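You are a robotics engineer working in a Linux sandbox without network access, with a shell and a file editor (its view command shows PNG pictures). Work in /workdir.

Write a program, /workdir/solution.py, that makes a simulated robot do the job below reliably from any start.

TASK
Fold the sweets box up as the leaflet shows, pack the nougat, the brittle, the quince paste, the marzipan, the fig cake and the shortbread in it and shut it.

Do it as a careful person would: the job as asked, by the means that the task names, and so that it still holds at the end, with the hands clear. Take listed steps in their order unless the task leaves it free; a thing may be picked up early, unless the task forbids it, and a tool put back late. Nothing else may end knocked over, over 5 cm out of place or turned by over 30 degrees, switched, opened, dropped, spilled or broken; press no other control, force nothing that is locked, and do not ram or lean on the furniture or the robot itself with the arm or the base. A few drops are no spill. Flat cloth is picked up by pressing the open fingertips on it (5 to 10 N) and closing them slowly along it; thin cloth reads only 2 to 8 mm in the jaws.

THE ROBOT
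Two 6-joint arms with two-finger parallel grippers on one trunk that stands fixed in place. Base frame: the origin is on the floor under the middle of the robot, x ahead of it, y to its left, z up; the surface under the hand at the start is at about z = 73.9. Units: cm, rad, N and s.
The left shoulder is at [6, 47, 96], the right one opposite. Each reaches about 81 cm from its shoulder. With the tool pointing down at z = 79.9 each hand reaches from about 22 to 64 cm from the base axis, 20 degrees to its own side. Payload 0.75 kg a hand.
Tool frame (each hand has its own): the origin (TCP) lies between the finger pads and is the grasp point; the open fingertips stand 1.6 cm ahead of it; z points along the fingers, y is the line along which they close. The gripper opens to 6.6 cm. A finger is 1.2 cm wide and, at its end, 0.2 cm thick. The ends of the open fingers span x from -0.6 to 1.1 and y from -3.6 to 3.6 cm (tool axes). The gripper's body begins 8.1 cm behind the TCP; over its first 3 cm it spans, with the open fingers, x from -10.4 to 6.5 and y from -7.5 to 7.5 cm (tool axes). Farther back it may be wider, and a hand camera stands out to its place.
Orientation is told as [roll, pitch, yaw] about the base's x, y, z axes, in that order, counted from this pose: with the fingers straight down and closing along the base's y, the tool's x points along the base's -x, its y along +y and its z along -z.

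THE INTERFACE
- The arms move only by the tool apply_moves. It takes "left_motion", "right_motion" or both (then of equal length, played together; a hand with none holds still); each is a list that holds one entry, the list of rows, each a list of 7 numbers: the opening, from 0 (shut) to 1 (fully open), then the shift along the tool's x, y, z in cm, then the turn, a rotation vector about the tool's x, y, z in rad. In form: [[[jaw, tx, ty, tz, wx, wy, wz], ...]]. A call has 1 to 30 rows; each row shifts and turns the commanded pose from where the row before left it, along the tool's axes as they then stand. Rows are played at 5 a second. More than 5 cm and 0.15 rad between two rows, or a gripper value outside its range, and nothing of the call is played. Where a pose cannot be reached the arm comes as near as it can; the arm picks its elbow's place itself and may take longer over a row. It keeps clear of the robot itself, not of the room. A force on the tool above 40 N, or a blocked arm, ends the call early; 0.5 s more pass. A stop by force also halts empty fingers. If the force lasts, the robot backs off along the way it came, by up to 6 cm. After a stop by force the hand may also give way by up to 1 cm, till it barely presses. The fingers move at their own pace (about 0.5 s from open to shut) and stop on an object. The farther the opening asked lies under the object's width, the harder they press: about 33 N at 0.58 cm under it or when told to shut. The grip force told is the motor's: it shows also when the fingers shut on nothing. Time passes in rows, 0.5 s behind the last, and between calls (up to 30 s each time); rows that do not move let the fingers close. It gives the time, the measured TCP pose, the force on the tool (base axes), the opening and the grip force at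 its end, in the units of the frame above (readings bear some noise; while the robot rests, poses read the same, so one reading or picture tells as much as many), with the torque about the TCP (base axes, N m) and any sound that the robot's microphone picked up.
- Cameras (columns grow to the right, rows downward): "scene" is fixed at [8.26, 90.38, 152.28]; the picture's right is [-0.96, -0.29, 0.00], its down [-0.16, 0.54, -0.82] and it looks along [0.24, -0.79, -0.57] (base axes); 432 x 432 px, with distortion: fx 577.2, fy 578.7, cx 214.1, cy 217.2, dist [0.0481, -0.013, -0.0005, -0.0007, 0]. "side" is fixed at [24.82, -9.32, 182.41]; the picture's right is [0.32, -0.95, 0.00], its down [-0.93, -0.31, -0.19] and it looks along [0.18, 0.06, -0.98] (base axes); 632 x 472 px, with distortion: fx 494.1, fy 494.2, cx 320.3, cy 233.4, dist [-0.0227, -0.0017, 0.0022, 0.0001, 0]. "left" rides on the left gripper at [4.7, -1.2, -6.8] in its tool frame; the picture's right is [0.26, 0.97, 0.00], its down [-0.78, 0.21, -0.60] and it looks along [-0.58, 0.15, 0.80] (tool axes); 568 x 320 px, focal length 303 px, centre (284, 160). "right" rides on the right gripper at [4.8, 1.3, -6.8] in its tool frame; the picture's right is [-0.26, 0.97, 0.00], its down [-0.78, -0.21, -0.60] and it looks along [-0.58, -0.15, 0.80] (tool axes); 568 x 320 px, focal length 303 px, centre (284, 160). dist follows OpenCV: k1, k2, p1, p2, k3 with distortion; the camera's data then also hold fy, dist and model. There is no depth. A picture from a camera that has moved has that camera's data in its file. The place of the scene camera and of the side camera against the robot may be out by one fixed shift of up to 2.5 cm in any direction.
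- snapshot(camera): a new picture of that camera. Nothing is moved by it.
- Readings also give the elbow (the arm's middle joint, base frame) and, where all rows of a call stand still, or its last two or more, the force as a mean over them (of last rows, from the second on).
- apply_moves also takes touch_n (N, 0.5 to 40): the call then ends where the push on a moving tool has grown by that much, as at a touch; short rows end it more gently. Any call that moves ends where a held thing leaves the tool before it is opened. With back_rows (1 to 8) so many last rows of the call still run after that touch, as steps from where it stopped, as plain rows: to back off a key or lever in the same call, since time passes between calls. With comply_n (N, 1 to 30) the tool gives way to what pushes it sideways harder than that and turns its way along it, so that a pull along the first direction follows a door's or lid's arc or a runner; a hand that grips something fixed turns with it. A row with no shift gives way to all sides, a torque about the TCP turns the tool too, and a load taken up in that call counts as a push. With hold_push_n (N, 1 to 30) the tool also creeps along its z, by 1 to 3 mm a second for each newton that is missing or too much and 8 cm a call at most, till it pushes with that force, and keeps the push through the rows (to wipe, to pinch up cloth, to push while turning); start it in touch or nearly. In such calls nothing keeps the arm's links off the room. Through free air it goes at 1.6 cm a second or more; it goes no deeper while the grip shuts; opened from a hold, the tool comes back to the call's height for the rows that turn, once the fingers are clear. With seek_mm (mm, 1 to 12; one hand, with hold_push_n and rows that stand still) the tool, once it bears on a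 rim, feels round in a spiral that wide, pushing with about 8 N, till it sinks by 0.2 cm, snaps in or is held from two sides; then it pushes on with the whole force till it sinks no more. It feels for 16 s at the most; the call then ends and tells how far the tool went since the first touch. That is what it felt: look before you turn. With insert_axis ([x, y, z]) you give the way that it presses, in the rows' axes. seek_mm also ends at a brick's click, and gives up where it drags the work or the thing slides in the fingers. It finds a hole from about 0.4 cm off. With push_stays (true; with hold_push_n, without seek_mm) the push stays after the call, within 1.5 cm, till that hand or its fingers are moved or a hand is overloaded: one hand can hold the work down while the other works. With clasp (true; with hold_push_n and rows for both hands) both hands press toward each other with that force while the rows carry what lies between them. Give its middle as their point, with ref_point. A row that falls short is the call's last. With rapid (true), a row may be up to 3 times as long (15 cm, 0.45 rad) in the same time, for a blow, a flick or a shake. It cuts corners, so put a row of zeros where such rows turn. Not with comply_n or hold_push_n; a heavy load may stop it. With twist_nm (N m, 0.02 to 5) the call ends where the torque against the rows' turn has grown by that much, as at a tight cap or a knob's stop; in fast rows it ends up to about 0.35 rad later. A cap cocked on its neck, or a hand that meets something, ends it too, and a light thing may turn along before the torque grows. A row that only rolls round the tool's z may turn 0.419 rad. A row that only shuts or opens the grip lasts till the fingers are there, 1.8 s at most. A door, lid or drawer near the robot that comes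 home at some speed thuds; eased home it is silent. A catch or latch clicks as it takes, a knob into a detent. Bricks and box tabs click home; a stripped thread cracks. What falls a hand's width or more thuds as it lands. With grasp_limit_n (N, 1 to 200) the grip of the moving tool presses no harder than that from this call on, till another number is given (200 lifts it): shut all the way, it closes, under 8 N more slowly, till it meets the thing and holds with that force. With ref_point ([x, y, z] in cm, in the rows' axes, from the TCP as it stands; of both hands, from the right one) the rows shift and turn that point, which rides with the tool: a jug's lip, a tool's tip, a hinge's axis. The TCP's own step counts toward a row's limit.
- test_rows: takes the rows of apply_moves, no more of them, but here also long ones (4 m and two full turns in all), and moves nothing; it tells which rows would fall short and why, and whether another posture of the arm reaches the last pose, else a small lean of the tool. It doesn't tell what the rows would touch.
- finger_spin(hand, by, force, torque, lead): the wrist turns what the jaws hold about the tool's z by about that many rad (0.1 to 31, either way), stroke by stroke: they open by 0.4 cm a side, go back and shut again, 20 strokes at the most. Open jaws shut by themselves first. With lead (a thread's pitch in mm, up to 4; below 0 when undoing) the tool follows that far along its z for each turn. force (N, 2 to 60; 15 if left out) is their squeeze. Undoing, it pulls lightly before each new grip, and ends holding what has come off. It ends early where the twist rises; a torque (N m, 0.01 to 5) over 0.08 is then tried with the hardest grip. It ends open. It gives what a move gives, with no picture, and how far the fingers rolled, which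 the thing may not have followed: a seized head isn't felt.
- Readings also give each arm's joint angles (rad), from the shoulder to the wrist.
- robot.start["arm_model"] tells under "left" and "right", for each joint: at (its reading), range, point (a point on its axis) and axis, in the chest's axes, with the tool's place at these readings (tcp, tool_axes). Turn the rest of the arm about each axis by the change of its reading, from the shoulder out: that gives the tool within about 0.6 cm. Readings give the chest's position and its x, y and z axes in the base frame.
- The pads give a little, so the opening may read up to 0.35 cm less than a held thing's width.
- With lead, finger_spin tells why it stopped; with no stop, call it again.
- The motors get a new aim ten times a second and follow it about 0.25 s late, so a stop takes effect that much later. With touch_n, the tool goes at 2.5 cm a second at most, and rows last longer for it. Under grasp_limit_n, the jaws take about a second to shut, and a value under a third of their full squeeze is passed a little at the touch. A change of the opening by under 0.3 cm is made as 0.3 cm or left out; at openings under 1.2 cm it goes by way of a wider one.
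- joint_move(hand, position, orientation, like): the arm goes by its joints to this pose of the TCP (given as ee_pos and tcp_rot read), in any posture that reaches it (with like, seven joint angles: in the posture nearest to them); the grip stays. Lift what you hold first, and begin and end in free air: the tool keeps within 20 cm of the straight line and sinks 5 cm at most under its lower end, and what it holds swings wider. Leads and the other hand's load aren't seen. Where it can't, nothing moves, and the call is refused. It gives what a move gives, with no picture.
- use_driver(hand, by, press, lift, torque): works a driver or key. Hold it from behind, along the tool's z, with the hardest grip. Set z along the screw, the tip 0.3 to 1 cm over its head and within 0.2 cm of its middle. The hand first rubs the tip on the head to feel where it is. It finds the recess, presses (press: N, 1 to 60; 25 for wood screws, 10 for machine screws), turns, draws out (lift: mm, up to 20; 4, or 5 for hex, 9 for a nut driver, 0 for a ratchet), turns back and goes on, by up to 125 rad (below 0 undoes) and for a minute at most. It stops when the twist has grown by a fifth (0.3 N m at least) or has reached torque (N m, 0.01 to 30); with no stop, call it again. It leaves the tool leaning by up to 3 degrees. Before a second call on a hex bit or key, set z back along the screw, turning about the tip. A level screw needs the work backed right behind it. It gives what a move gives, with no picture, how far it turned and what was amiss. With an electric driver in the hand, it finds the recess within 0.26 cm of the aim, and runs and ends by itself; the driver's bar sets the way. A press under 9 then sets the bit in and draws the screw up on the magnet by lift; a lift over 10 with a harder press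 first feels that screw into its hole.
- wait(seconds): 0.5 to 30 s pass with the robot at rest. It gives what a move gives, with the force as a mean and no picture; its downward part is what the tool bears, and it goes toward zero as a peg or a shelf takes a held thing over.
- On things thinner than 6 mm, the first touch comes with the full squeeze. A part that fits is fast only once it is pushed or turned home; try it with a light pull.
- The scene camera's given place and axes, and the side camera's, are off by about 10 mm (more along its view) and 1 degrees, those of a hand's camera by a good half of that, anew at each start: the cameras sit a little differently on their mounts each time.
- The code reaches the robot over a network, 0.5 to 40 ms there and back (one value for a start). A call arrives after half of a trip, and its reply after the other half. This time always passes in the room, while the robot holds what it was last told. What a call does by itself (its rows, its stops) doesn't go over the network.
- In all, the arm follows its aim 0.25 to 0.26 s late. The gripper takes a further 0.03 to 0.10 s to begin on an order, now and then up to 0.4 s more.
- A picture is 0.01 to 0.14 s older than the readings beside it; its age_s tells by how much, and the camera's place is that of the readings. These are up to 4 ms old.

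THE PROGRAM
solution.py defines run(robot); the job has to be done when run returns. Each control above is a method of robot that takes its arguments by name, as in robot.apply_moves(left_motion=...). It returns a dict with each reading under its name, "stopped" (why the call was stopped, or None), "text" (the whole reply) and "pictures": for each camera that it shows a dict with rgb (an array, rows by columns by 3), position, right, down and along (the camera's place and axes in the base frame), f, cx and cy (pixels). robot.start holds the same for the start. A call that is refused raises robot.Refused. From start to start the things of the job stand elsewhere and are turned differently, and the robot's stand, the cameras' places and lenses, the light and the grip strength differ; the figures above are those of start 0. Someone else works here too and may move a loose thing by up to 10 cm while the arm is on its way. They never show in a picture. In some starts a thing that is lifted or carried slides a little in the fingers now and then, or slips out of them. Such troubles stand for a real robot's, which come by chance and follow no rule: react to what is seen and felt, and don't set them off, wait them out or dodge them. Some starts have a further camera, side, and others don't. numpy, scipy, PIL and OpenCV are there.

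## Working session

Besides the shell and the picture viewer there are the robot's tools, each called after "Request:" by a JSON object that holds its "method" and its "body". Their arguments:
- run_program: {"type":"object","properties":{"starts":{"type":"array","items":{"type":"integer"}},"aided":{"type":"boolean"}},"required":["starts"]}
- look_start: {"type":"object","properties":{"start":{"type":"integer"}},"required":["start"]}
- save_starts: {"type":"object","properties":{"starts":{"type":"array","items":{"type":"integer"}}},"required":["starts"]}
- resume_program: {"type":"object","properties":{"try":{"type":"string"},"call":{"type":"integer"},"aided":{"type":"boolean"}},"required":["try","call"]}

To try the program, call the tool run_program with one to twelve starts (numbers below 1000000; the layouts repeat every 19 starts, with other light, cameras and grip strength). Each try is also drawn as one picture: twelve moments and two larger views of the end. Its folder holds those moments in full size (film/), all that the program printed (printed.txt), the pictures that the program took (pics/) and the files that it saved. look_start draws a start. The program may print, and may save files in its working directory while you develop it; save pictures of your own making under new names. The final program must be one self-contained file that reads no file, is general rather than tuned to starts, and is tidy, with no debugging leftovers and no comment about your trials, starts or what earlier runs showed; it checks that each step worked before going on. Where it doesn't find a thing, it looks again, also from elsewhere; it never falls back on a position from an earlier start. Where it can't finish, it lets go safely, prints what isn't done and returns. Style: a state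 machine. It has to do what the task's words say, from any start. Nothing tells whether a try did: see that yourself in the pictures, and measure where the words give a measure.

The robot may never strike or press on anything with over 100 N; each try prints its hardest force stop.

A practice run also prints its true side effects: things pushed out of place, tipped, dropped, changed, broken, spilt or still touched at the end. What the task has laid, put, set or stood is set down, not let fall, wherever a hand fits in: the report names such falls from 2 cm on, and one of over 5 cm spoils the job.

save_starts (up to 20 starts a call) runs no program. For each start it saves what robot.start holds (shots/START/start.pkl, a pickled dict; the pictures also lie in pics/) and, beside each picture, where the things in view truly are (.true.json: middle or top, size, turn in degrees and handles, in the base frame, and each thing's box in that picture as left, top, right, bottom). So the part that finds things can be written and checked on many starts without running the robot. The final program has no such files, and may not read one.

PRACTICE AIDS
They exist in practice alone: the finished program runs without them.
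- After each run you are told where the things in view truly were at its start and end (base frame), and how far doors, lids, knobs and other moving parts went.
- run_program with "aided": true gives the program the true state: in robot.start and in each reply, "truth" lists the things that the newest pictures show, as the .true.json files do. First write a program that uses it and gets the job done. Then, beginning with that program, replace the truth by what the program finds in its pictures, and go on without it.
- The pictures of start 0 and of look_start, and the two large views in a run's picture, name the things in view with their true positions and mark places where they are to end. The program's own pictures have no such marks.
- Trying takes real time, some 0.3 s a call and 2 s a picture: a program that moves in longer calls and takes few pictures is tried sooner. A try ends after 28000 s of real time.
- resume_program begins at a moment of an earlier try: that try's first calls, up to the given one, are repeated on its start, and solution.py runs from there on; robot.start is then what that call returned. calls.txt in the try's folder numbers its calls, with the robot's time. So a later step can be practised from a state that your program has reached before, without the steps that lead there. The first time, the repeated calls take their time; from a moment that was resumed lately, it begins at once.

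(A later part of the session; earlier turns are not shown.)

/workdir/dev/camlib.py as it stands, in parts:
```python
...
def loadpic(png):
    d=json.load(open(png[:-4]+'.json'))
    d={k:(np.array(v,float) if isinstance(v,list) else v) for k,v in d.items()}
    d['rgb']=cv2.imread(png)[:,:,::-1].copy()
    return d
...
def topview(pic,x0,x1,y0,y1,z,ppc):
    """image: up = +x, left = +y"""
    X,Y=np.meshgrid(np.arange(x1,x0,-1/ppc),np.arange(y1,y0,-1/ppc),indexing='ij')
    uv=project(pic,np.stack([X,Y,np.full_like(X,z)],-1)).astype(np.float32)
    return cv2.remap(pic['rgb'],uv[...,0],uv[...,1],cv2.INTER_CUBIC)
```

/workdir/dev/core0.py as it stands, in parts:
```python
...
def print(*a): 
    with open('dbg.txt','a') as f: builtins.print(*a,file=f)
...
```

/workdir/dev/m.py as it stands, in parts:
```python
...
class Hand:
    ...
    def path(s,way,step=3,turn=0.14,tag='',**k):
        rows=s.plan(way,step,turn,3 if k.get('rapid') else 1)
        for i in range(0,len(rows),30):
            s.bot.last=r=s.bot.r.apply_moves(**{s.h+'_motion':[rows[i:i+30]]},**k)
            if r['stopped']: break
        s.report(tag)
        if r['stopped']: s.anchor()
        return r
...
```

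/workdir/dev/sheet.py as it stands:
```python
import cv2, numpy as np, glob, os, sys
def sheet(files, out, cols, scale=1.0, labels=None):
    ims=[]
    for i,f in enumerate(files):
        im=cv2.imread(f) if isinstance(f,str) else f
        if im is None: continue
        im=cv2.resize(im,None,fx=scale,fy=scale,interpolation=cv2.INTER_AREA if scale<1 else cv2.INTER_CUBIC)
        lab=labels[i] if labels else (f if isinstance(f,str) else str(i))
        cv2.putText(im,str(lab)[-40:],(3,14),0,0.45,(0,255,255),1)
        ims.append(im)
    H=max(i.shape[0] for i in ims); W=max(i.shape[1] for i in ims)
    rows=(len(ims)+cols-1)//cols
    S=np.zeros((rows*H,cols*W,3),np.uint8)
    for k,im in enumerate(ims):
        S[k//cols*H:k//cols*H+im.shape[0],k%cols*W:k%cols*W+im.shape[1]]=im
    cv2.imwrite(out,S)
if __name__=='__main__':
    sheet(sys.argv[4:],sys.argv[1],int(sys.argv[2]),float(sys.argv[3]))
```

```bash
cd /workdir; ls runs | tail -8; ls runs/036_start14 runs/036_start14/pics | head -60; cat dev/show.py; cat dev/last.sh; cat dev/job_old.py
```

```text
032_start17
033_start14
033_start17
034_start14
034_start17
035_start14
036_start14
036_start17
runs/036_start14:
calls.txt
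dbg.txt
film
film.png
log.pkl
pics
printed.txt
solution.py

runs/036_start14/pics:
000_left.json
000_left.png
000_right.json
000_right.png
000_scene.json
000_scene.png
000_side.json
000_side.png
001_scene.json
001_scene.png
002_right.json
002_right.png
009_right.json
009_right.png
015_right.json
015_right.png
023_left.json
023_left.png
025_left.json
025_left.png
028_left.json
028_left.png
030_left.json
030_left.png
036_left.json
036_left.png
038_left.json
038_left.png
040_left.json
040_left.png
042_left.json
042_left.png
043_scene.json
043_scene.png
import pickle,cv2,numpy as np,sys,glob,os
sys.path.insert(0,'/workdir/dev')
from sheet import sheet
# usage: show.py run|- cols scale idx[:x0,y0,x1,y1] ...
run=sys.argv[1]
run=max(glob.glob('/workdir/runs/*'),key=os.path.getmtime) if run=='-' else '/workdir/runs/'+run
L=pickle.load(open(run+'/log.pkl','rb'))['snaps']; ims=[];labs=[]
for a in sys.argv[4:]:
    k,*c=a.split(':'); s=L[int(k)]; im=s['pic']['rgb'][:,:,::-1]
    if c: x0,y0,x1,y1=map(int,c[0].split(',')); im=im[y0:y1,x0:x1]
    ims.append((255*(im/255.)**0.75).astype(np.uint8)); labs.append(f"{k} {s['cam']} {s['tag']}")
sheet(ims,'/workdir/view/a.png',int(sys.argv[2]),float(sys.argv[3]),labs)
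R=$(ls -dt /workdir/runs/* | head -1); cut -c1-190 $R/dbg.txt
from m import *
FL={'right side':((-10.15,0),(1,0),4.89),'left side':((10.15,-5),(-1,0),4.89),'right lid wing':((-9.7,-26),(1,0),4.12),'left lid wing':((9.7,-26),(-1,0),4.12),'lid flap':((0,-34.35),(0,1),4.14),'inner wall':((0,15.05),(0,-1),5.32)}
class Flap:
    def __init__(s,b,name,h=None):
        s.h=h or b.R; s.name=name; s.c=b.c; H,D,s.w=FL[name]; s.H=b.W(*H,.3); s.D=b.B@A([*D,0]); s.ax=np.cross(UP,s.D); sc=[]
        for s.sg in (1,-1):
            for s.tau in (0,12,-12,24,-24):
                m=s.h.margin([s.at(1,a,4,up=u) for a,u in ((-4,10),(-4,0),(6,0),(16,0),(26,0),(36,0))])
                sc.append((min(.25,m)-.005*abs(s.tau)+.01*(s.at(0,0,0)['R'][:,0]@[-1,0,0]),s.sg,s.tau))
        _,s.sg,s.tau=max(sc); dbg(name,max(sc))
    def at(s,d,a,o,press=0,up=0,bear=1,push=0,**k):
        R=lean(s.D,-a,s.D*s.sg)@rv([0,rad(s.tau)*s.sg,0]); r=R[:,1]*s.sg*o/2; f=-press*UP+push*s.D
        return dict(p=s.H+d*s.D+(up+.5*abs(R[2,0]))*UP-r,R=R,f=f,m=bear*np.cross(r,f)/100,**k)
    def inner(s):
        p,R=s.h.pose(); return (p+R[:,1]*s.sg*s.h.opening()/2-s.H)@s.D
    def tilt(s): return -deg(np.arcsin(s.h.pose()[1][2,1]*s.sg))
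def crack(b,name,press=22,grip=11,dl=0,speed=6,grip2=15):
    F=Flap(b,name); h=F.h; w=F.w; op=min(6.6,w+1.9); d=op-w-.45; l=-deg(.3/(w+d-.1))-dl; out=[]
    h.hover(F.at(d,l,op),op); h.path([F.at(d,l,op,up=1.5)]); h.trim(); h.path([F.at(d,l,op,up=.5)]); h.trim(1)
    h.path([F.at(d,l,op,n=2),F.at(d,l,op,press,bear=.3,n=4)]); tq=lambda:round(h.torque()@F.ax,2); out.append(tq())
    for i in range(4):
        if tq()<-.1: break
        l+=.6; h.path([F.at(d,l,op,press,bear=.3)]); out.append(tq())
    h.path([dict(jaw=0)],grasp_limit_n=grip); o=h.opening(); d=F.inner(); out.append((o,round(d,2),tq()))
    r=h.path([F.at(d,l+2,o,press),F.at(d,l+5,o,press)]+[F.at(d+.005*a,a,o-.3*a/45,np.interp(a,[15,45],[press,press*.7])) for a in np.arange(6,43,speed)],turn=.149,grasp_limit_n=grip2)
    out.append((r['stopped'],h.opening(),b.ang(name),round(h.force()[2]))); a=F.tilt(); d=F.inner(); o=h.opening()
    h.path([F.at(d,a,o,up=.3,n=2),F.at(d,a,op,jaw=op,n=2,up=.4),F.at(d,a,op,up=8)],grasp_limit_n=200)
    c=b.c; a=b.ang(name); print(name,(press,grip,grip2,F.tau),out,a,(b.c-c)[:2]); return a
def drag(b,goal,yaw=0,at=(0,-5)):
    h=b.R; G=Rz(rad(yaw)); goal=A([*goal,TZ]); at=A([*at,.3]); B=b.B
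    R=lean(B[:,0],0,B[:,1]); p=b.c+B@at
    h.hover(dict(p=p,R=R),6.6); h.go(p=p+.7*UP); h.trim(); h.path([dict(p=p,n=2),dict(f=-15*UP,n=3)])
    h.path([dict(p=goal+G@at,R=G@B.T@R)],step=1,turn=.05); h.path([dict(f=0*UP,n=2),dict(p=h.p+10*UP)]); b.snap('right'); print('drag',b.state())
def crack2(b,name,stages=((6,14,14),(14,20,20),(40,20,24)),P=10,G=10):
    F=Flap(b,name); h=F.h; w=F.w; op=min(6.6,w+1.9); d=op-w-.4; l=-deg(.3/(w+d-.1)); out=[]
    h.hover(F.at(d,l,op),op); h.path([F.at(d,l,op,up=1.5)]); h.trim(); h.path([F.at(d,l,op,up=.5)]); h.trim(1)
    h.path([F.at(d,l,op,n=2),F.at(d,l,op,14,bear=0,n=3)]); tq=lambda:round(h.torque()@F.ax,2); out.append(tq())
    for i in range(4):
        if tq()>-.1: break
        l-=.7; h.path([F.at(d,l,op,14,bear=0)]); out.append(tq())
    for i in range(5):
        if tq()<-.1: break
        l+=.7; h.path([F.at(d,l,op,14,bear=0)]); out.append(tq())
    h.path([F.at(d,l,op,P,bear=0),dict(jaw=0),dict(n=5)],grasp_limit_n=G); o=h.opening(); d=F.inner(); out.append((o,round(o-d-w,2),tq()))
    a0=l; P0=P
    for a1,P1,G1 in stages:
        n=int(np.ceil((a1-a0)/(3 if a1<20 else 5)))
        r=h.path([F.at(d+.005*max(a,0),a,o-.3*max(a,0)/45,min(P1,P0+(P1-P0)*(i+1)/2)) for i,a in enumerate(np.linspace(a0,a1,n+1)[1:])],turn=.149,grasp_limit_n=G1)
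        out.append((round(F.tilt()),h.opening(),round(F.inner(),1),round(b.ang(name)),round(h.force()[2]))); a0,P0=a1,P1
        if r['stopped'] or h.opening()<w-.5: out.append((r['stopped'] or '')[28:50]); break
    a=F.tilt(); d=F.inner(); o=h.opening(); h.jaw=o
    if o>w-.5: h.path([F.at(d,a,o,8),F.at(d,a,min(6.6,o+.8),2,jaw=min(6.6,o+.8))],grasp_limit_n=200)
    h.rise(); h.path([dict(jaw=6.6)])
    c=b.c; a=b.ang(name); print(name,F.tau,*out,'->',a,(b.c-c)[:2]); return a
def crack3(b,name,P=18,dl=0,G=22):
    F=Flap(b,name); h=F.h; w=F.w; op=6.6; d=op-w-.3; l=-deg(.25/op)+dl; out=[]; c=b.c
    h.hover(F.at(d,l,op),op); h.path([F.at(d,l,op,up=1.5)]); h.trim(); h.path([F.at(d,l,op,up=.5)]); h.trim(1)
    h.path([F.at(d,l,op,n=2),F.at(d,l,op,P,bear=.7,n=3)]); tq=lambda:round(h.torque()@F.ax,2); ff=lambda:round(b.last['right_finger_force']); out.append((round(F.tilt(),1),tq(),round(h.force()[2])))
    j=op-.7; h.path([F.at(d,l,op-.35,P,bear=.7,jaw=j),dict(n=2)],grasp_limit_n=200); o=h.opening(); d=F.inner(); out.append((o,ff(),round(o-d-w,2),tq()))
    a0=l
    for a1,dj in ((5,0),(15,.3),(38,.3)):
        n=int(np.ceil((a1-a0)/(3 if a1<20 else 5))); j-=dj
        r=h.path([F.at(d,a,j+.2,P,jaw=j) for i,a in enumerate(np.linspace(a0,a1,n+1)[1:])],turn=.149)
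        an=b.ang(name); out.append((round(F.tilt()),h.opening(),ff(),round(F.inner(),1),round(an),round(h.force()[2]))); a0=a1
        if r['stopped'] or an<2: out.append((r['stopped'] or '')[28:50]); break
    a=F.tilt(); d=F.inner(); o=h.opening(); h.jaw=o
    h.path([F.at(d,a,o,8),F.at(d,a,min(6.6,o+.8),2,jaw=min(6.6,o+.8))])
    h.rise(jaw=6.6)
    a=b.ang(name); print(name,F.tau,*out,'->',a,(b.c-c)[:2]); return a
def crack4(b,name,P=20,dl=0,G=17,G2=22):
    F=Flap(b,name); h=F.h; w=F.w; op=6.6; d=op-w-.4; l=-deg(.27/op)+dl; out=[]; c=b.c
    h.hover(F.at(d,l,op),op); h.path([F.at(d,l,op,up=1.5)]); h.trim(); h.path([F.at(d,l,op,up=.5)]); h.trim(1)
    h.path([F.at(d,l,op,n=2),F.at(d,l,op,P,bear=.6,n=3)]); tq=lambda:round(h.torque()@F.ax,2); ff=lambda:round(b.last['right_finger_force']); out.append((round(F.tilt(),1),tq(),round(h.force()[2])))
    h.path([F.at(d,l,op-.4,P,bear=.6,jaw=0),dict(n=6)],grasp_limit_n=G); o=h.opening(); d=F.inner(); out.append((o,ff(),round(d,1),round(o-d-w,2),tq()))
    a0=l
    for a1 in (8,33):
        if o<w: break
        n=int(np.ceil((a1-a0)/(3 if a1<20 else 5)))
        r=h.path([F.at(d+.005*a,a,o-.3*a/45,np.interp(a,[10,35],[P,.7*P])) for a in np.linspace(a0,a1,n+1)[1:]],turn=.149,grasp_limit_n=G2)
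        an=b.ang(name); out.append((round(F.tilt()),h.opening(),ff(),round(F.inner(),1),round(an),round(h.force()[2]))); a0=a1
        if r['stopped'] or an<2: out.append((r['stopped'] or '')[28:50]); break
    a=F.tilt(); d=F.inner(); o=h.opening(); h.jaw=o
    h.path([F.at(d,a,o,8),F.at(d,a,min(6.6,o+.8),2,jaw=min(6.6,o+.8))],grasp_limit_n=200)
    h.rise(jaw=6.6)
    a=b.ang(name); print(name,F.tau,*out,'->',a,(b.c-c)[:2]); return a

def crack5(b,name,P=18,dl=0,G=11,G2=18,push=6):
    F=Flap(b,name); h=F.h; w=F.w; op=6.6; d=op-w-.35; l=-deg(.27/op)+dl; out=[]; c=b.c
    h.hover(F.at(d,l,op),op); h.path([F.at(d,l,op,up=1.5)]); h.trim(); h.path([F.at(d,l,op,up=.5)]); h.trim(1)
    h.path([F.at(d,l,op,n=2),F.at(d,l,op,P,bear=.6,n=3)]); tq=lambda:round(h.torque()@F.ax,2); ff=lambda:round(b.last['right_finger_force']); out.append((round(F.tilt(),1),tq(),round(h.force()[2])))
    h.path([F.at(d+.5,l,op-.4,P,bear=.8,push=push,jaw=0,n=5),dict(n=3)],grasp_limit_n=G); o=h.opening(); b.snap('right'); d1=F.inner(); out.append((o,ff(),round(d1-d,1),round((b.c-c)@F.D,1),tq()))
    a0=l; d+=.5
    for a1 in (8,36):
        if o<w: break
        n=int(np.ceil((a1-a0)/(3 if a1<20 else 5)))
        r=h.path([F.at(d+.03*(a-l),a,o-.3*a/45,np.interp(a,[10,35],[P,.8*P]),push=push) for a in np.linspace(a0,a1,n+1)[1:]],turn=.149,grasp_limit_n=G2)
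        an=b.ang(name); out.append((round(F.tilt()),h.opening(),ff(),round((b.c-c)@F.D,1),round(an),round(h.force()[2]))); a0=a1
        if r['stopped'] or an<2: out.append((r['stopped'] or '')[28:50]); break
    a=F.tilt(); d=F.inner(); o=h.opening(); h.jaw=o
    h.path([F.at(d,a,o,8),F.at(d,a,min(6.6,o+.8),2,jaw=min(6.6,o+.8))],grasp_limit_n=200)
    h.rise(jaw=6.6)
    a=b.ang(name); print(name,F.tau,*out,'->',a); return a
def compass(b,F,d,pts,P=18,hold=0,op=6.6,log=()):
    h=F.h; a,o=pts[0]; out=[]
    h.hover(F.at(d,a,o),o,z=12); h.path([F.at(d,a,o,up=6)]); h.trim(1); h.path([F.at(d,a,o,up=.6)]); h.trim(1)
    h.path([F.at(d,a,o,n=2),F.at(d,a,o,P,n=3)])
    for a1,o1 in pts[1:]:
        n=int(np.ceil(max(abs(a1-a)/7,1))) if abs(o1-o)<.3 else int(max(1,min(abs(o1-o)/.32,max(abs(a1-a)/6,abs(o1-o)/.5))))
        r=h.path([F.at(d,a+(a1-a)*t,o+(o1-o)*t,P,jaw=o+(o1-o)*t) for t in np.arange(1,n+1)/n],turn=.149); a,o=a1,o1
        an=b.ang(F.name); out.append((round(F.tilt()),h.opening(),round(b.last[h.h+'_finger_force']),round(F.inner(),1),round(an),round(h.force()[2]),round((b.c-F.c)@F.D,1)))
        if r['stopped']: out.append(r['stopped'][28:50]); break
    if hold: b.last=b.r.wait(seconds=hold)
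    a=F.tilt(); d=F.inner()
    for i in range(3):
        o=h.opening(); h.jaw=o
        if not h.path([F.at(d,a,j,8,jaw=j) for j in np.linspace(o,6.6,int(abs(6.6-o)/.8)+2)[1:]])['stopped']: break
    h.path([F.at(d,a,6.6,n=2)]); h.rise(12)
    a=b.ang(F.name); print(F.name,*out,'->',a); return a
```

View /workdir/start0/pics/000_scene.png

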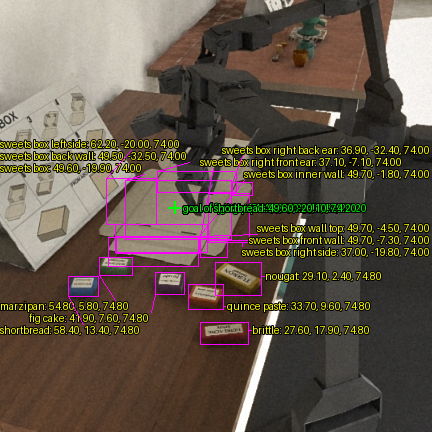

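View /workdir/start0/pics/000_side.png

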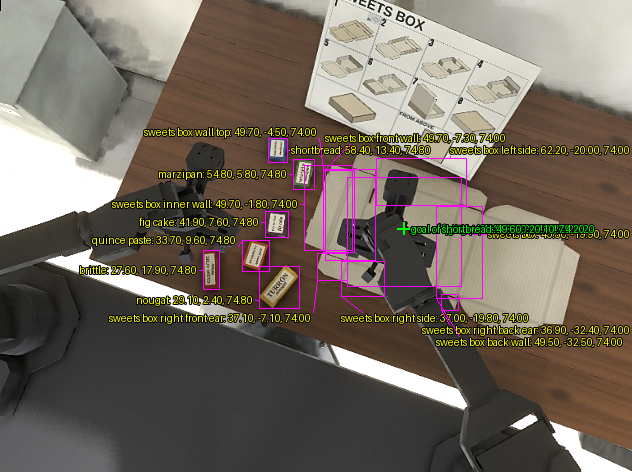

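```bash
cd /workdir; cat dev/blankfit.py | head -80; cat dev/camlib.py; python3 - <<'E'
import json,glob
t=json.load(open(glob.glob('/workdir/shots/0/pics/*scene.true.json')[0] if glob.glob('/workdir/shots/0/pics/*scene.true.json') else glob.glob('/workdir/shots/0/*scene*.true.json')[0]))
print(type(t), (t if isinstance(t,list) else list(t.items()))[:3])
print([x['name'] for x in (t if isinstance(t,list) else t['things'])])
E
ls shots/0 shots/0/pics
```

```text
import pickle,cv2,numpy as np,sys
sys.path.insert(0,'/workdir/dev')
from core0 import Rof,rv,lg,A,unit,Rz,Arm,IDX
from scipy.optimize import least_squares
from scipy.ndimage import map_coordinates
from sheet import sheet
np.set_printoptions(precision=2,suppress=True,linewidth=200)
mounts=pickle.load(open('/workdir/dev/mounts.pkl','rb'))
# half outline (u>0), card on the left when walking along; each row: start, end
SEG=A([[0,20.3,4.0,20.3],[4.2,20.65,7.2,20.65],[7.6,20.3,9.85,20.3],[9.85,20.3,9.85,15.9],
 [10.5,15.75,13.9,15.75],[13.9,15.75,14.9,13.9],[14.9,13.9,14.9,10.1],[15.05,9.8,15.05,-9.8],[14.9,-10.1,14.9,-13.5],[14.9,-13.5,13.9,-15.4],[13.9,-15.4,10.5,-15.4],
 [10.2,-15.8,11.6,-16.6],[11.6,-16.6,13.0,-18.4],[13.0,-18.4,13.8,-20.3],[13.8,-20.5,13.8,-32.3],[13.8,-32.3,9.9,-33.7],[9.2,-34.6,8.1,-38.5],[8.1,-38.5,0,-38.5],
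 [7.5,9.3,4.0,9.3],[4.0,9.75,7.5,9.75],[10.2,15.0,10.2,10.2],[10.5,10.2,10.5,15.0],[10.1,-10.2,10.1,-15.0],[10.5,-15.0,10.5,-10.2]])
SEG[18]=[4.0,9.3,7.5,9.3]; SEG[19]=[7.5,9.75,4.0,9.75]
def samples(SEG,step=0.5):
    out=[]
    for k,s in enumerate(SEG):
        L=np.hypot(*(s[2:]-s[:2])); n=max(2,int(L/step))
        for t in (np.arange(n)+.5)/n:
            for sg in(1,-1): out.append((k,t,sg))
    return A(out)
SM=samples(SEG); K=SM[:,0].astype(int)
def pts(SEG):
    s=SEG[K]; p=s[:,:2]+SM[:,1:2]*(s[:,2:]-s[:,:2]); d=s[:,2:]-s[:,:2]; n=np.c_[-d[:,1],d[:,0]]/np.linalg.norm(d,axis=1)[:,None]
    m=np.c_[SM[:,2],np.ones(len(SM))]
    return np.c_[p*m,0*K],np.c_[n*m,0*K]
def proj(pos,R,P,f=303.4):
    q=(P-pos)@R.T; return q[:,:2]/np.maximum(q[:,2:],.5)*f+[283.5,159.5]
def fmask(mt,o):
    M=np.zeros((320,568),np.uint8)
    for sg in(-1,1):
        V=A([[-.5,0,1.6],[.5,0,1.6],[.5,.17,1.6],[-3,.6,-5.5],[1.9,3.4,-5.5],[2.4,0.5,-5.5],[-3,3.4,-5.5],[2,2,-3],[2.8,3.4,-4.5]]); V[:,1]=sg*(V[:,1]+o/2)
        cv2.fillConvexPoly(M,cv2.convexHull(proj(*mt,V).astype(np.int32)),1)
    return cv2.dilate(M,np.ones((7,7)))
def search(im,M,pos,R,P,N,rng):
    uv=proj(pos,R,P); T=np.cross(N,[0,0,1]); t=proj(pos,R,P+T*.1)-uv; n=np.c_[t[:,1],-t[:,0]]; n/=np.linalg.norm(n,axis=1)[:,None]+1e-9
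    n*=np.sign(((proj(pos,R,P+N*.1)-uv)*n).sum(1))[:,None]
    ts=np.arange(-rng,rng+.1,.5); X=uv[:,None]+ts[None,:,None]*n[:,None]
    pr=map_coordinates(im,[X[...,1],X[...,0]],order=1,mode='nearest'); bad=map_coordinates(M,[X[...,1],X[...,0]],order=0,cval=1)
    g=-np.gradient(pr,axis=1)*(bad==0); i=np.argmax(g[:,1:-1]*(1-0.3*np.abs(ts[1:-1])/rng),1)+1; r=np.arange(len(P))
    off=0.5*(g[r,i-1]-g[r,i+1])/(g[r,i-1]-2*g[r,i]+g[r,i+1]-1e-6)
    ok=(g[r,i]>3)&(bad[:,len(ts)//2]==0)&(((P-pos)@R[2])>3)
    return ok,uv+(ts[i]+.5*np.clip(off,-1,1))[:,None]*n,n
V=[]
for run in ('005_start17','005_start14','005_start1'):
    D=pickle.load(open(f'/workdir/runs/{run}/log.pkl','rb')); T={k:t for s in D['snaps'] for k,t in s['truth'].items()}
    c=A(T['sweets box']['centre']); d=A(T['sweets box inner wall']['centre'])-T['sweets box lid flap']['centre']; yaw=np.arctan2(-d[0],d[1]); c[2]=74.2; B=Rz(yaw)
    for s in D['snaps']:
        if s['tag']!='cal': continue
        h=s['cam']; mt=mounts[run+h]; Rt=Rof(s['read'][h+'_tcp_rot']); pt=A(s['read'][h+'_ee_pos'])
        im=cv2.GaussianBlur(s['pic']['rgb'].astype(np.float32)[:,:,1],(0,0),0.8)
        V.append(dict(run=run,h=h,s=s,mt=mt,im=im,M=fmask(mt,6.6),pos=B.T@(pt+Rt@mt[0]-c),R=mt[1]@Rt.T@B,B=B,c=c,model=D['model'][h],tip=B.T@(pt-c)))
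def cam(v,x): Q=rv(x[3:]); return v['tip']+Q@(v['pos']-v['tip'])+x[:3],v['R']@Q.T
def fit(v,x,ranges,P,N):
    for rng in ranges:
        ok,obs,n=search(v['im'],v['M'],*cam(v,x),P,N,rng)
        if rng>6: ok&=K<18
        f=lambda x:np.r_[((proj(*cam(v,x),P[ok])-obs[ok])*n[ok]).sum(1),x/A([.7,.7,.7,.06,.06,.06])*max(1,rng/4)]
        sol=least_squares(f,x,loss='cauchy',f_scale=max(.5,rng/6),max_nfev=8); x=sol.x
    v.update(x=x,ok=ok,obs=obs,n=n,r=sol.fun[:-6]); return (np.abs(sol.fun[:-6])<1.5).sum()
P,N=pts(SEG); rs=np.random.default_rng(0)
for v in V:
    best=[(fit(v,np.r_[0,0,0,rs.normal(size=3)*.05*(i>0)],(36,24,16,10,6,4),P,N),v['x']) for i in range(3)]
    fit(v,max(best,key=lambda b:b[0])[1],(4,3),P,N)
S0=SEG.copy(); Nn=S0[:,2:]-S0[:,:2]; Nn=np.c_[-Nn[:,1],Nn[:,0]]/np.linalg.norm(Nn,axis=1)[:,None]
for it in range(8):
    rows=[];rhs=[]
    for v in V:
        ok=v['ok']; 
        if ok.sum()<30 or np.median(np.abs(v['r']))>1: continue
        a=((proj(*cam(v,v['x']),(P+N*.01)[ok])-proj(*cam(v,v['x']),P[ok]))*v['n'][ok]).sum(1)/.01; w=1/np.sqrt(1+v['r']**2)
        J=np.zeros((ok.sum(),2*len(SEG))); r=np.arange(ok.sum()); J[r,2*K[ok]]=a*(1-SM[ok,1])*w; J[r,2*K[ok]+1]=a*SM[ok,1]*w; rows.append(J); rhs.append(-v['r']*w)
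    J=np.vstack(rows); d=np.linalg.solve(J.T@J+30*np.eye(J.shape[1]),J.T@np.concatenate(rhs)).reshape(-1,2)
    SEG[:,:2]+=d[:,:1]*Nn; SEG[:,2:]+=d[:,1:]*Nn; P,N=pts(SEG)
    for v in V: fit(v,v['x'],(5,3),P,N)
print(SEG); print(np.round([np.median(np.abs(v['r'])) for v in V],2))
out=[]
for v in V:
    pos,R=cam(v,v['x']); Rt=(v['mt'][1].T@R@v['B'].T).T; pt=v['B']@pos+v['c']-Rt@v['mt'][0]
    Jn=np.array([(((proj(*cam(v,v['x']+1e-4*e),P[v['ok']])-proj(pos,R,P[v['ok']]))*v['n'][v['ok']]).sum(1))/1e-4 for e in np.eye(6)]).T
import numpy as np, cv2, json, pickle
def loadpic(png):
    d=json.load(open(png[:-4]+'.json'))
    d={k:(np.array(v,float) if isinstance(v,list) else v) for k,v in d.items()}
    d['rgb']=cv2.imread(png)[:,:,::-1].copy()
    return d
def project(pic,P):
    P=np.asarray(P,float)
    R=np.array([pic['right'],pic['down'],pic['along']])
    q=(P-pic['position'])@R.T
    x=q[...,0]/q[...,2]; y=q[...,1]/q[...,2]
    if 'dist' in pic:
        k1,k2,p1,p2,k3=pic['dist']; r2=x*x+y*y
        s=1+k1*r2+k2*r2*r2+k3*r2**3
        x,y=x*s+2*p1*x*y+p2*(r2+2*x*x), y*s+p1*(r2+2*y*y)+2*p2*x*y
    return np.stack([pic['f']*x+pic['cx'],pic.get('fy',pic['f'])*y+pic['cy']],-1)
def topview(pic,x0,x1,y0,y1,z,ppc):
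    """image: up = +x, left = +y"""
    X,Y=np.meshgrid(np.arange(x1,x0,-1/ppc),np.arange(y1,y0,-1/ppc),indexing='ij')
    uv=project(pic,np.stack([X,Y,np.full_like(X,z)],-1)).astype(np.float32)
    return cv2.remap(pic['rgb'],uv[...,0],uv[...,1],cv2.INTER_CUBIC)
<class 'dict'> [('time_s', 0.0), ('things', [{'name': 'sweets box', 'centre': [49.6, -19.9, 74.0], 'size': [20.3, 20.3, 0.3], 'yaw': 180.0, 'tilt': 0, 'foot_top_z': [73.9, 74.2], 'box': [125, 180, 231, 239]}, {'name': 'nougat', 'centre': [29.1, 2.4, 74.8], 'size': [9.0, 3.8, 1.8], 'yaw': -20.0, 'tilt': 0, 'foot_top_z': [73.9, 75.7], 'box': [215, 262, 261, 295]}, {'name': 'sweets box inside', 'top': [49.6, -20.1, 74.2], 'size': [17.6, 16.6], 'yaw': 180.0}, {'name': 'brittle', 'centre': [27.6, 17.9, 74.8], 'size': [8.5, 3.0, 1.8], 'yaw': 23.0, 'tilt': 0, 'foot_top_z': [73.9, 75.7], 'box': [200, 322, 248, 344]}, {'name': 'quince paste', 'centre': [33.7, 9.6, 74.8], 'size': [6.0, 4.2, 1.9], 'yaw': 2.0, 'tilt': 0, 'foot_top_z': [73.9, 75.8], 'box': [188, 284, 223, 309]}, {'name': 'marzipan', 'centre': [54.8, 5.8, 74.8], 'size': [6.2, 3.6, 1.9], 'yaw': 9.0, 'tilt': 0, 'foot_top_z': [73.9, 75.8], 'box': [99, 257, 132, 275]}, {'name': 'fig cake', 'centre': [41.9, 7.6, 74.8], 'size': [5.2, 4.4, 1.9], 'yaw': 12.0, 'tilt': 0, 'foot_top_z': [73.9, 75.8], 'box': [155, 272, 184, 294]}, {'name': 'shortbread', 'centre': [58.4, 13.4, 74.8], 'size': [5.0, 4.0, 1.9], 'yaw': 16.0, 'tilt': 0, 'foot_top_z': [73.9, 75.8], 'box': [68, 276, 98, 296]}, {'name': 'sweets box right side', 'centre': [37.0, -19.8, 74.0], 'moves': 'turns', 'axis': [0.0, 1.0, 0.0], 'pivot': [39.5, -19.9, 74.0], 'now': 0.0, 'shut_open': [90.0, 0.0], 'box': [208, 193, 249, 242]}, {'name': 'sweets box right front ear', 'centre': [37.1, -7.1, 74.0], 'handles': [[37.5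, -4.8, 74.0]], 'moves': 'turns', 'axis': [1.0, 0.0, 0.0], 'pivot': [37.0, -10.0, 74.0], 'now': -0.0, 'shut_open': [90.0, 0.0], 'box': [200, 237, 227, 257]}, {'name': 'sweets box front wall', 'centre': [49.7, -7.3, 74.0], 'moves': 'turns', 'axis': [1.0, 0.0, 0.0], 'pivot': [49.7, -9.7, 74.0], 'now': -0.0, 'shut_open': [90.0, 0.0], 'box': [115, 224, 207, 252]}, {'name': 'sweets box wall top', 'centre': [49.7, -4.5, 74.0], 'moves': 'turns', 'axis': [1.0, 0.0, 0.0], 'pivot': [49.7, -4.8, 74.0], 'now': -0.0, 'shut_open': [90.0, 0.0], 'box': [116, 236, 199, 253]}, {'name': 'sweets box right back ear', 'centre': [36.9, -32.4, 74.0], 'handles': [[37.4, -34.5, 74.0]], 'moves': 'turns', 'axis': [-1.0, 0.0, 0.0], 'pivot': [36.9, -29.7, 74.0], 'now': 0.0, 'shut_open': [90.0, 0.0], 'box': [232, 182, 252, 195]}, {'name': 'sweets box inner wall', 'centre': [49.7, -1.8, 74.0], 'handles': [[49.7, -0.1, 74.0]], 'moves': 'turns', 'axis': [1.0, 0.0, 0.0], 'pivot': [49.7, -4.2, 74.0], 'now': 0.0, 'shut_open': [90.0, 0.0], 'box': [108, 237, 198, 266]}, {'name': 'sweets box back wall', 'centre': [49.5, -32.5, 74.0], 'moves': 'turns', 'axis': [-1.0, 0.0, 0.0], 'pivot': [49.6, -30.1, 74.0], 'now': -0.0, 'shut_open': [90.0, 0.0], 'box': [157, 171, 236, 192]}, {'name': 'sweets box left side', 'centre': [62.2, -20.0, 74.0], 'moves': 'turns', 'axis': [0.0, -1.0, 0.0], 'pivot': [59.8, -20.0, 74.0], 'now': 0.0, 'shut_open': [90.0, 0.0], 'box': [106, 178, 156, 224]}])]
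['sweets box', 'nougat', 'sweets box inside', 'brittle', 'quince paste', 'marzipan', 'fig cake', 'shortbread', 'sweets box right side', 'sweets box right front ear', 'sweets box front wall', 'sweets box wall top', 'sweets box right back ear', 'sweets box inner wall', 'sweets box back wall', 'sweets box left side']
shots/0:
pics
start.pkl

shots/0/pics:
000_left.json
000_left.png
000_left.true.json
000_right.json
000_right.png
000_right.true.json
000_scene.json
000_scene.png
000_scene.true.json
000_side.json
000_side.png
000_side.true.json
```

```bash
cd /workdir; cat > dev/layouts.py <<'E'
import sys; sys.path.insert(0,'/workdir/dev')
from camlib import *; from sheet import sheet
import glob,os
ims=[]
for s in range(19):
    T={}
    for f in glob.glob(f'shots/{s}/pics/*.true.json'):
        for t in json.load(open(f))['things']: T[t['name']]=t
    b=T['sweets box']; f=f'shots/{s}/pics/000_side.png'
    sw=[t for n,t in T.items() if not n.startswith('sweets')]
    low=sorted((round(t['centre'][1]-abs(np.sin(np.radians(t['yaw'])))*t['size'][0]/2-abs(np.cos(np.radians(t['yaw'])))*t['size'][1]/2),round(t['centre'][0])) for t in sw)
    print(s,b['centre'][:2],(b['yaw']%360)-180,os.path.exists(f),'lowest sweets (y,x)',low[:3],'max x',max(t['centre'][0] for t in sw))
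    if not os.path.exists(f): f=f'shots/{s}/pics/000_scene.png'
    im=topview(loadpic(f),10,90,-80,45,73.9,3)[:,:,::-1].copy()
    for x in range(20,90,20): cv2.line(im,(0,(90-x)*3),(375,(90-x)*3),(0,255,255),1)
    for y in range(-60,45,20): cv2.line(im,((45-y)*3,0),((45-y)*3,240),(0,255,255) if y else (0,0,255),1)
    ims.append(im)
sheet(ims,'view/a.png',4,1.0,[str(i) for i in range(19)])
E
python3 dev/layouts.py
```

```text
0 [49.6, -19.9] 0.0 True lowest sweets (y,x) [(-1, 29), (4, 55), (5, 42)] max x 58.4
1 [40.7, -16.8] -4.0 True lowest sweets (y,x) [(4, 52), (6, 41), (12, 55)] max x 59.2
2 [39.5, -19.9] 6.0 True lowest sweets (y,x) [(5, 53), (7, 40), (8, 30)] max x 53.9
3 [36.7, -13.3] 0.0 True lowest sweets (y,x) [(6, 57), (10, 32), (10, 42)] max x 57.0
4 [40.7, -20.6] 14.0 True lowest sweets (y,x) [(2, 32), (6, 44), (7, 53)] max x 54.5
5 [47.1, -24.2] -21.0 True lowest sweets (y,x) [(-1, 49), (3, 38), (4, 57)] max x 57.2
6 [41.9, -17.6] 24.0 True lowest sweets (y,x) [(3, 54), (6, 43), (8, 30)] max x 54.5
7 [38.0, -21.1] -27.0 True lowest sweets (y,x) [(6, 40), (6, 49), (9, 29)] max x 56.8
8 [37.7, -15.0] -24.0 True lowest sweets (y,x) [(2, 57), (9, 31), (10, 61)] max x 60.6
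9 [41.0, -16.4] 32.0 True lowest sweets (y,x) [(5, 53), (7, 30), (8, 41)] max x 53.0
10 [39.3, -22.1] -14.0 True lowest sweets (y,x) [(1, 44), (2, 57), (5, 33)] max x 57.2
11 [43.2, -22.4] -13.0 True lowest sweets (y,x) [(-1, 58), (4, 35), (7, 48)] max x 58.5
12 [35.3, -22.0] -12.0 True lowest sweets (y,x) [(1, 32), (5, 51), (6, 42)] max x 51.1
13 [46.4, -21.6] 2.0 True lowest sweets (y,x) [(4, 33), (4, 62), (5, 52)] max x 62.1
14 [40.3, -16.4] 3.0 True lowest sweets (y,x) [(6, 55), (7, 33), (13, 60)] max x 61.7
15 [40.1, -14.5] -11.0 True lowest sweets (y,x) [(9, 43), (10, 31), (10, 51)] max x 56.7
16 [38.4, -20.3] 26.0 True lowest sweets (y,x) [(3, 30), (3, 56), (6, 42)] max x 56.9
17 [41.2, -15.1] 1.0 True lowest sweets (y,x) [(6, 57), (8, 39), (8, 48)] max x 56.7
18 [47.3, -15.0] 5.0 True lowest sweets (y,x) [(7, 56), (8, 48), (9, 38)] max x 57.7
```

View /workdir/view/a.png

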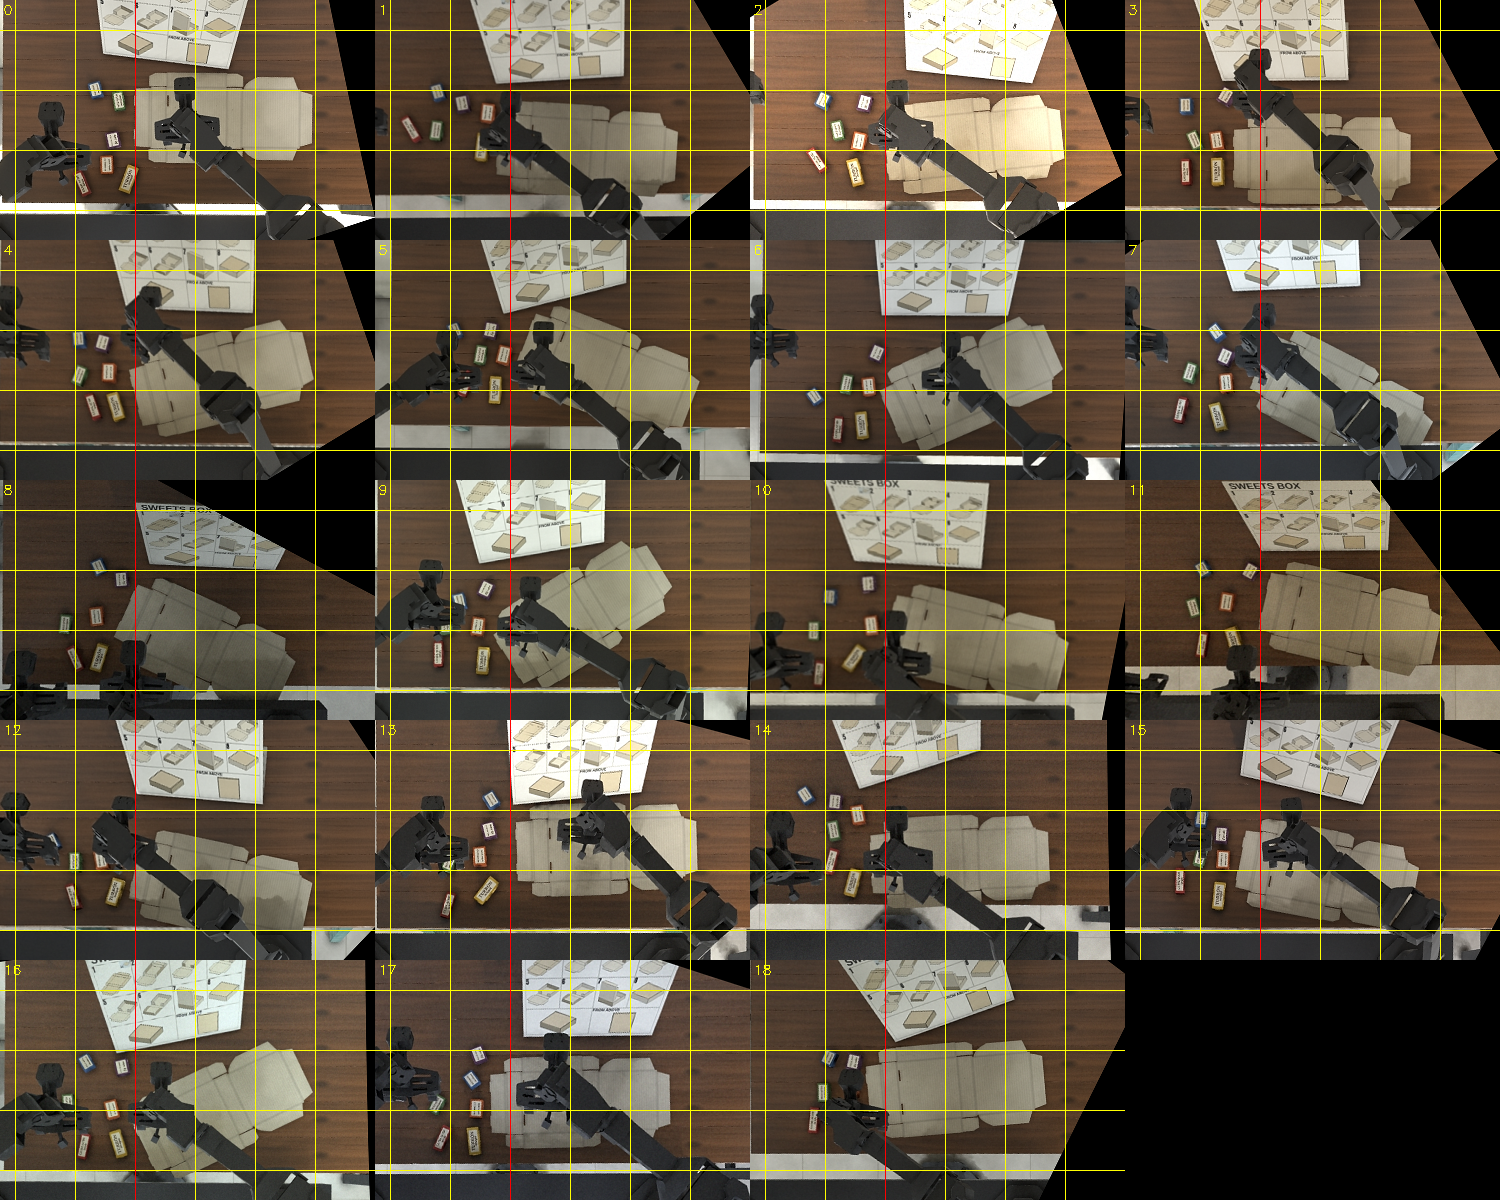

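```bash
cd /workdir; cut -c1-150 runs/036_start17/dbg.txt | sed -n 10,34p; echo; cut -c1-150 runs/036_start14/dbg.txt | sed -n 10,60p
```

```text
 11.1 r  [ 41.7 -18.2  74.7] e [-0.4 -0.3 -0.3] [-0.2  0.1 -0.1] F [1. 0. 2.] j 6.59 0.0 
 11.8 r trim [ 42.  -17.9  74.8] e [-0.1 -0.  -0.2] [-0.1  0.3  0.3] F [-4. -2.  1.] j 6.59 0.1 
 13.4 r  [ 42.2 -17.9  74.3] e [ 0.1  0.  -0. ] [-1.2 -0.5  0.7] F [-1.  2. 21.] j 6.58 0.0 
     snap 3 right  [43.6, -18.9, 74.0] -180.0 0 
blade [(-0.9815894811726837, 1), (-1.2082599693524774, -1)]
 15.7 l jump [30.4 -4.2 82.8] e [-0.1  0.4 -1.1] [1.1 0.6 0.1] F [ 0. -0.  2.] j 6.59 0.1 
 16.6 l  [30.1 -4.1 76.9] e [-0.4  0.5 -1.1] [ 1.1  0.5 -0.4] F [-2.  3.  3.] j 6.59 0.1 
 17.6 l trim [30.5 -4.5 77.4] e [ 0.   0.1 -0.7] [0.9 0.6 0.6] F [ 0. -1. -4.] j 6.59 0.1 
 18.3 l trim [30.3 -4.7 77.9] e [-0.2 -0.1 -0.2] [-0.3  0.1 -0.3] F [ 3. -3. -4.] j 6.59 0.0 
 19.7 l  [30.3 -4.6 76.6] e [-0.2  0.1  0.1] [-0.  -0.7 -1. ] F [-3.  5.  9.] j 6.51 0.1 
 21.2 l  [29.6 -5.9 76.8] e [-0.9 -0.6  0.3] [-0.6  0.8 -0.2] F [-3.  5.  2.] j 6.59 0.0 
     snap 4 left  [43.6, -18.9, 74.0] -180.0 0 
 22.6 l  [29.5 -6.4 78.5] e [-1.  -0.9  0.4] [-1.3  0.8 -0.1] F [ 1. -1. -4.] j 6.59 0.0 
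     snap 5 left right front ear [43.6, -18.9, 74.0] -179.0 0 
 24.2 l  [29.3 -7.1 79.9] e [-0.9 -0.4 -0. ] [-0.4  0.6 -0.8] F [ 1. -0. -4.] j 6.59 0.0 
     snap 6 left right front ear [43.6, -18.9, 74.0] -179.0 0 
 25.4 l  [30.  -3.7 79.5] e [-0.2  0.1 -0. ] [-0.4  0.  -0.5] F [ 4. -5. -3.] j 6.59 0.0 
     snap 7 left right front ear [43.6, -18.9, 74.0] -179.0 0 
blade [(-1.2075859680102115, 1), (-1.2129205946055135, -1)]
 26.3 l  [30.1 -3.6 83.8] e [-0.1  0.2 -0.1] [ 0.   0.  -0.1] F [-0. -1. -4.] j 6.59 0.0 
 27.1 l jump [30.2 -4.7 84.2] e [-0.1  0.1  0.3] [-0.1 -0.1 -0.4] F [-3.  3.  2.] j 6.59 0.0 
 28.1 l  [30.2 -4.9 78.3] e [-0.1 -0.1  0.3] [-0.3 -0.3 -0.7] F [-2.  4.  2.] j 6.59 0.0 
 28.8 l trim [30.3 -4.8 78.1] e [ 0.1 -0.   0. ] [-0.1  0.1  0.4] F [ 1. -0.  2.] j 6.59 0.1 
 29.5 l trim [30.1 -4.8 78.1] e [-0.1  0.  -0. ] [ 0.   0.3 -0.3] F [-2.  3.  2.] j 6.59 0.2 
 30.9 l  [30.1 -4.8 76.7] e [-0.2  0.1  0.1] [-0.  -0.6 -1.1] F [-2.  3.  6.] j 6.51 0.0 

 10.7 r  [ 41.9 -17.8  74.6] e [-0.2 -0.2 -0.4] [-0.2  0.3 -0.1] F [-0.  1.  2.] j 6.59 0.0 
 11.4 r trim [ 41.8 -17.7  74.7] e [-0.2 -0.2 -0.3] [-0.4  0.7  0.1] F [ 1.  1. -4.] j 6.59 0.0 
 12.9 r  [ 42.1 -17.6  74.4] e [ 0.1 -0.   0.1] [-1.4 -0.6  0.8] F [-4. -1. 31.] j 6.59 0.0 
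     snap 3 right  [43.6, -18.5, 74.0] -178.0 0 
blade [(-1.0258344123108152, 1), (-1.4485196889987442, -1)]
 15.3 l jump [29.9 -4.3 82.8] e [-0.1  0.4 -1.1] [0.9 0.6 0.2] F [ 1. -1.  2.] j 6.59 0.1 
 16.2 l  [29.5 -4.  76.9] e [-0.5  0.6 -1.2] [ 1.3  0.5 -0.4] F [-2.  3.  3.] j 6.59 0.0 
 16.9 l trim [29.7 -4.4 77.4] e [-0.3  0.2 -0.7] [ 0.4  0.7 -0. ] F [ 0. -0. -3.] j 6.59 0.1 
 17.6 l trim [30.  -4.7 78. ] e [-0.  -0.  -0.1] [0.1 0.  0. ] F [ 0.  0. -4.] j 6.59 0.2 
 19.0 l  [30.1 -4.7 76.4] e [ 0.1  0.1 -0.1] [ 0.4 -0.8 -0.6] F [-3.  4.  6.] j 6.55 0.0 
 20.5 l  [30.3 -5.3 76.5] e [ 0.3  0.1 -0.1] [0.3 0.7 1.3] F [-4. 15.  6.] j 6.59 0.2 
     snap 4 left  [43.6, -18.5, 74.0] -178.0 0 
 21.9 l  [30.4 -5.5 77.8] e [ 0.4  0.1 -0.3] [-0.   1.6  2.1] F [-1.  9. -2.] j 6.59 0.0 
     snap 5 left right front ear [43.6, -18.6, 74.0] -178.0 0 rfe=11
 23.4 l  [30.4 -6.5 80.1] e [0.3 0.  0.2] [-0.6  0.7  1.3] F [-1.  8.  2.] j 6.59 0.0 
     snap 6 left right front ear [43.6, -18.6, 74.0] -178.0 0 rfe=35
 24.5 l  [30.2 -3.9 79.5] e [ 0.2 -0.2 -0.1] [-0.1  0.   0. ] F [ 3. -6. -4.] j 6.59 0.0 
     snap 7 left right front ear [43.7, -18.6, 74.0] -178.0 0 rfe=12
 25.2 l  [29.3 -4.5 77.6] e [0.2 0.  0.1] [-0.2 -0.3  0.1] F [-3.  4.  2.] j 6.59 0.0 
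 25.9 l trim [29.1 -4.5 77.6] e [ 0.  -0.   0.1] [-0.2  0.2 -0.1] F [-3.  3.  3.] j 6.59 0.0 
 27.2 l  [29.1 -4.5 76.4] e [-0.   0.  -0.1] [ 0.3 -0.2 -0.5] F [-4.  6.  5.] j 6.57 0.0 
 28.8 l  [28.7 -8.6 76.7] e [-0.5 -0.3  0.2] [ 0.1  0.4 -0.1] F [-3.  6.  2.] j 6.59 0.1 
     snap 8 left right side [43.7, -18.6, 74.0] -178.0 0 rfe=24
 30.1 l  [ 29.  -11.3  76.4] e [-0.3  0.  -0.1] [0.3 1.3 0.9] F [-5. 14.  5.] j 6.59 0.2 
     snap 9 left right side [43.7, -18.6, 74.0] -178.0 0 rfe=40 rs=3
 31.0 l  [ 29.3 -12.4  76.5] e [-0.1  0.2 -0.1] [0.  2.1 1.8] F [-6. 21.  9.] j 6.59 0.1 
     snap 10 left right side [43.9, -18.9, 74.0] -176.0 0 rfe=38 rs=10
 32.3 l  [ 30.  -13.4  77.1] e [ 0.2  0.2 -1.2] [0.6 3.1 2.9] F [-10.  10.  -9.] j 6.59 0.1 
     snap 11 left right side [44.5, -19.4, 74.0] -175.0 0 rfe=41 rs=23
     snap 12 scene  [44.5, -19.4, 74.0] -175.0 0 rfe=41 rs=24
```

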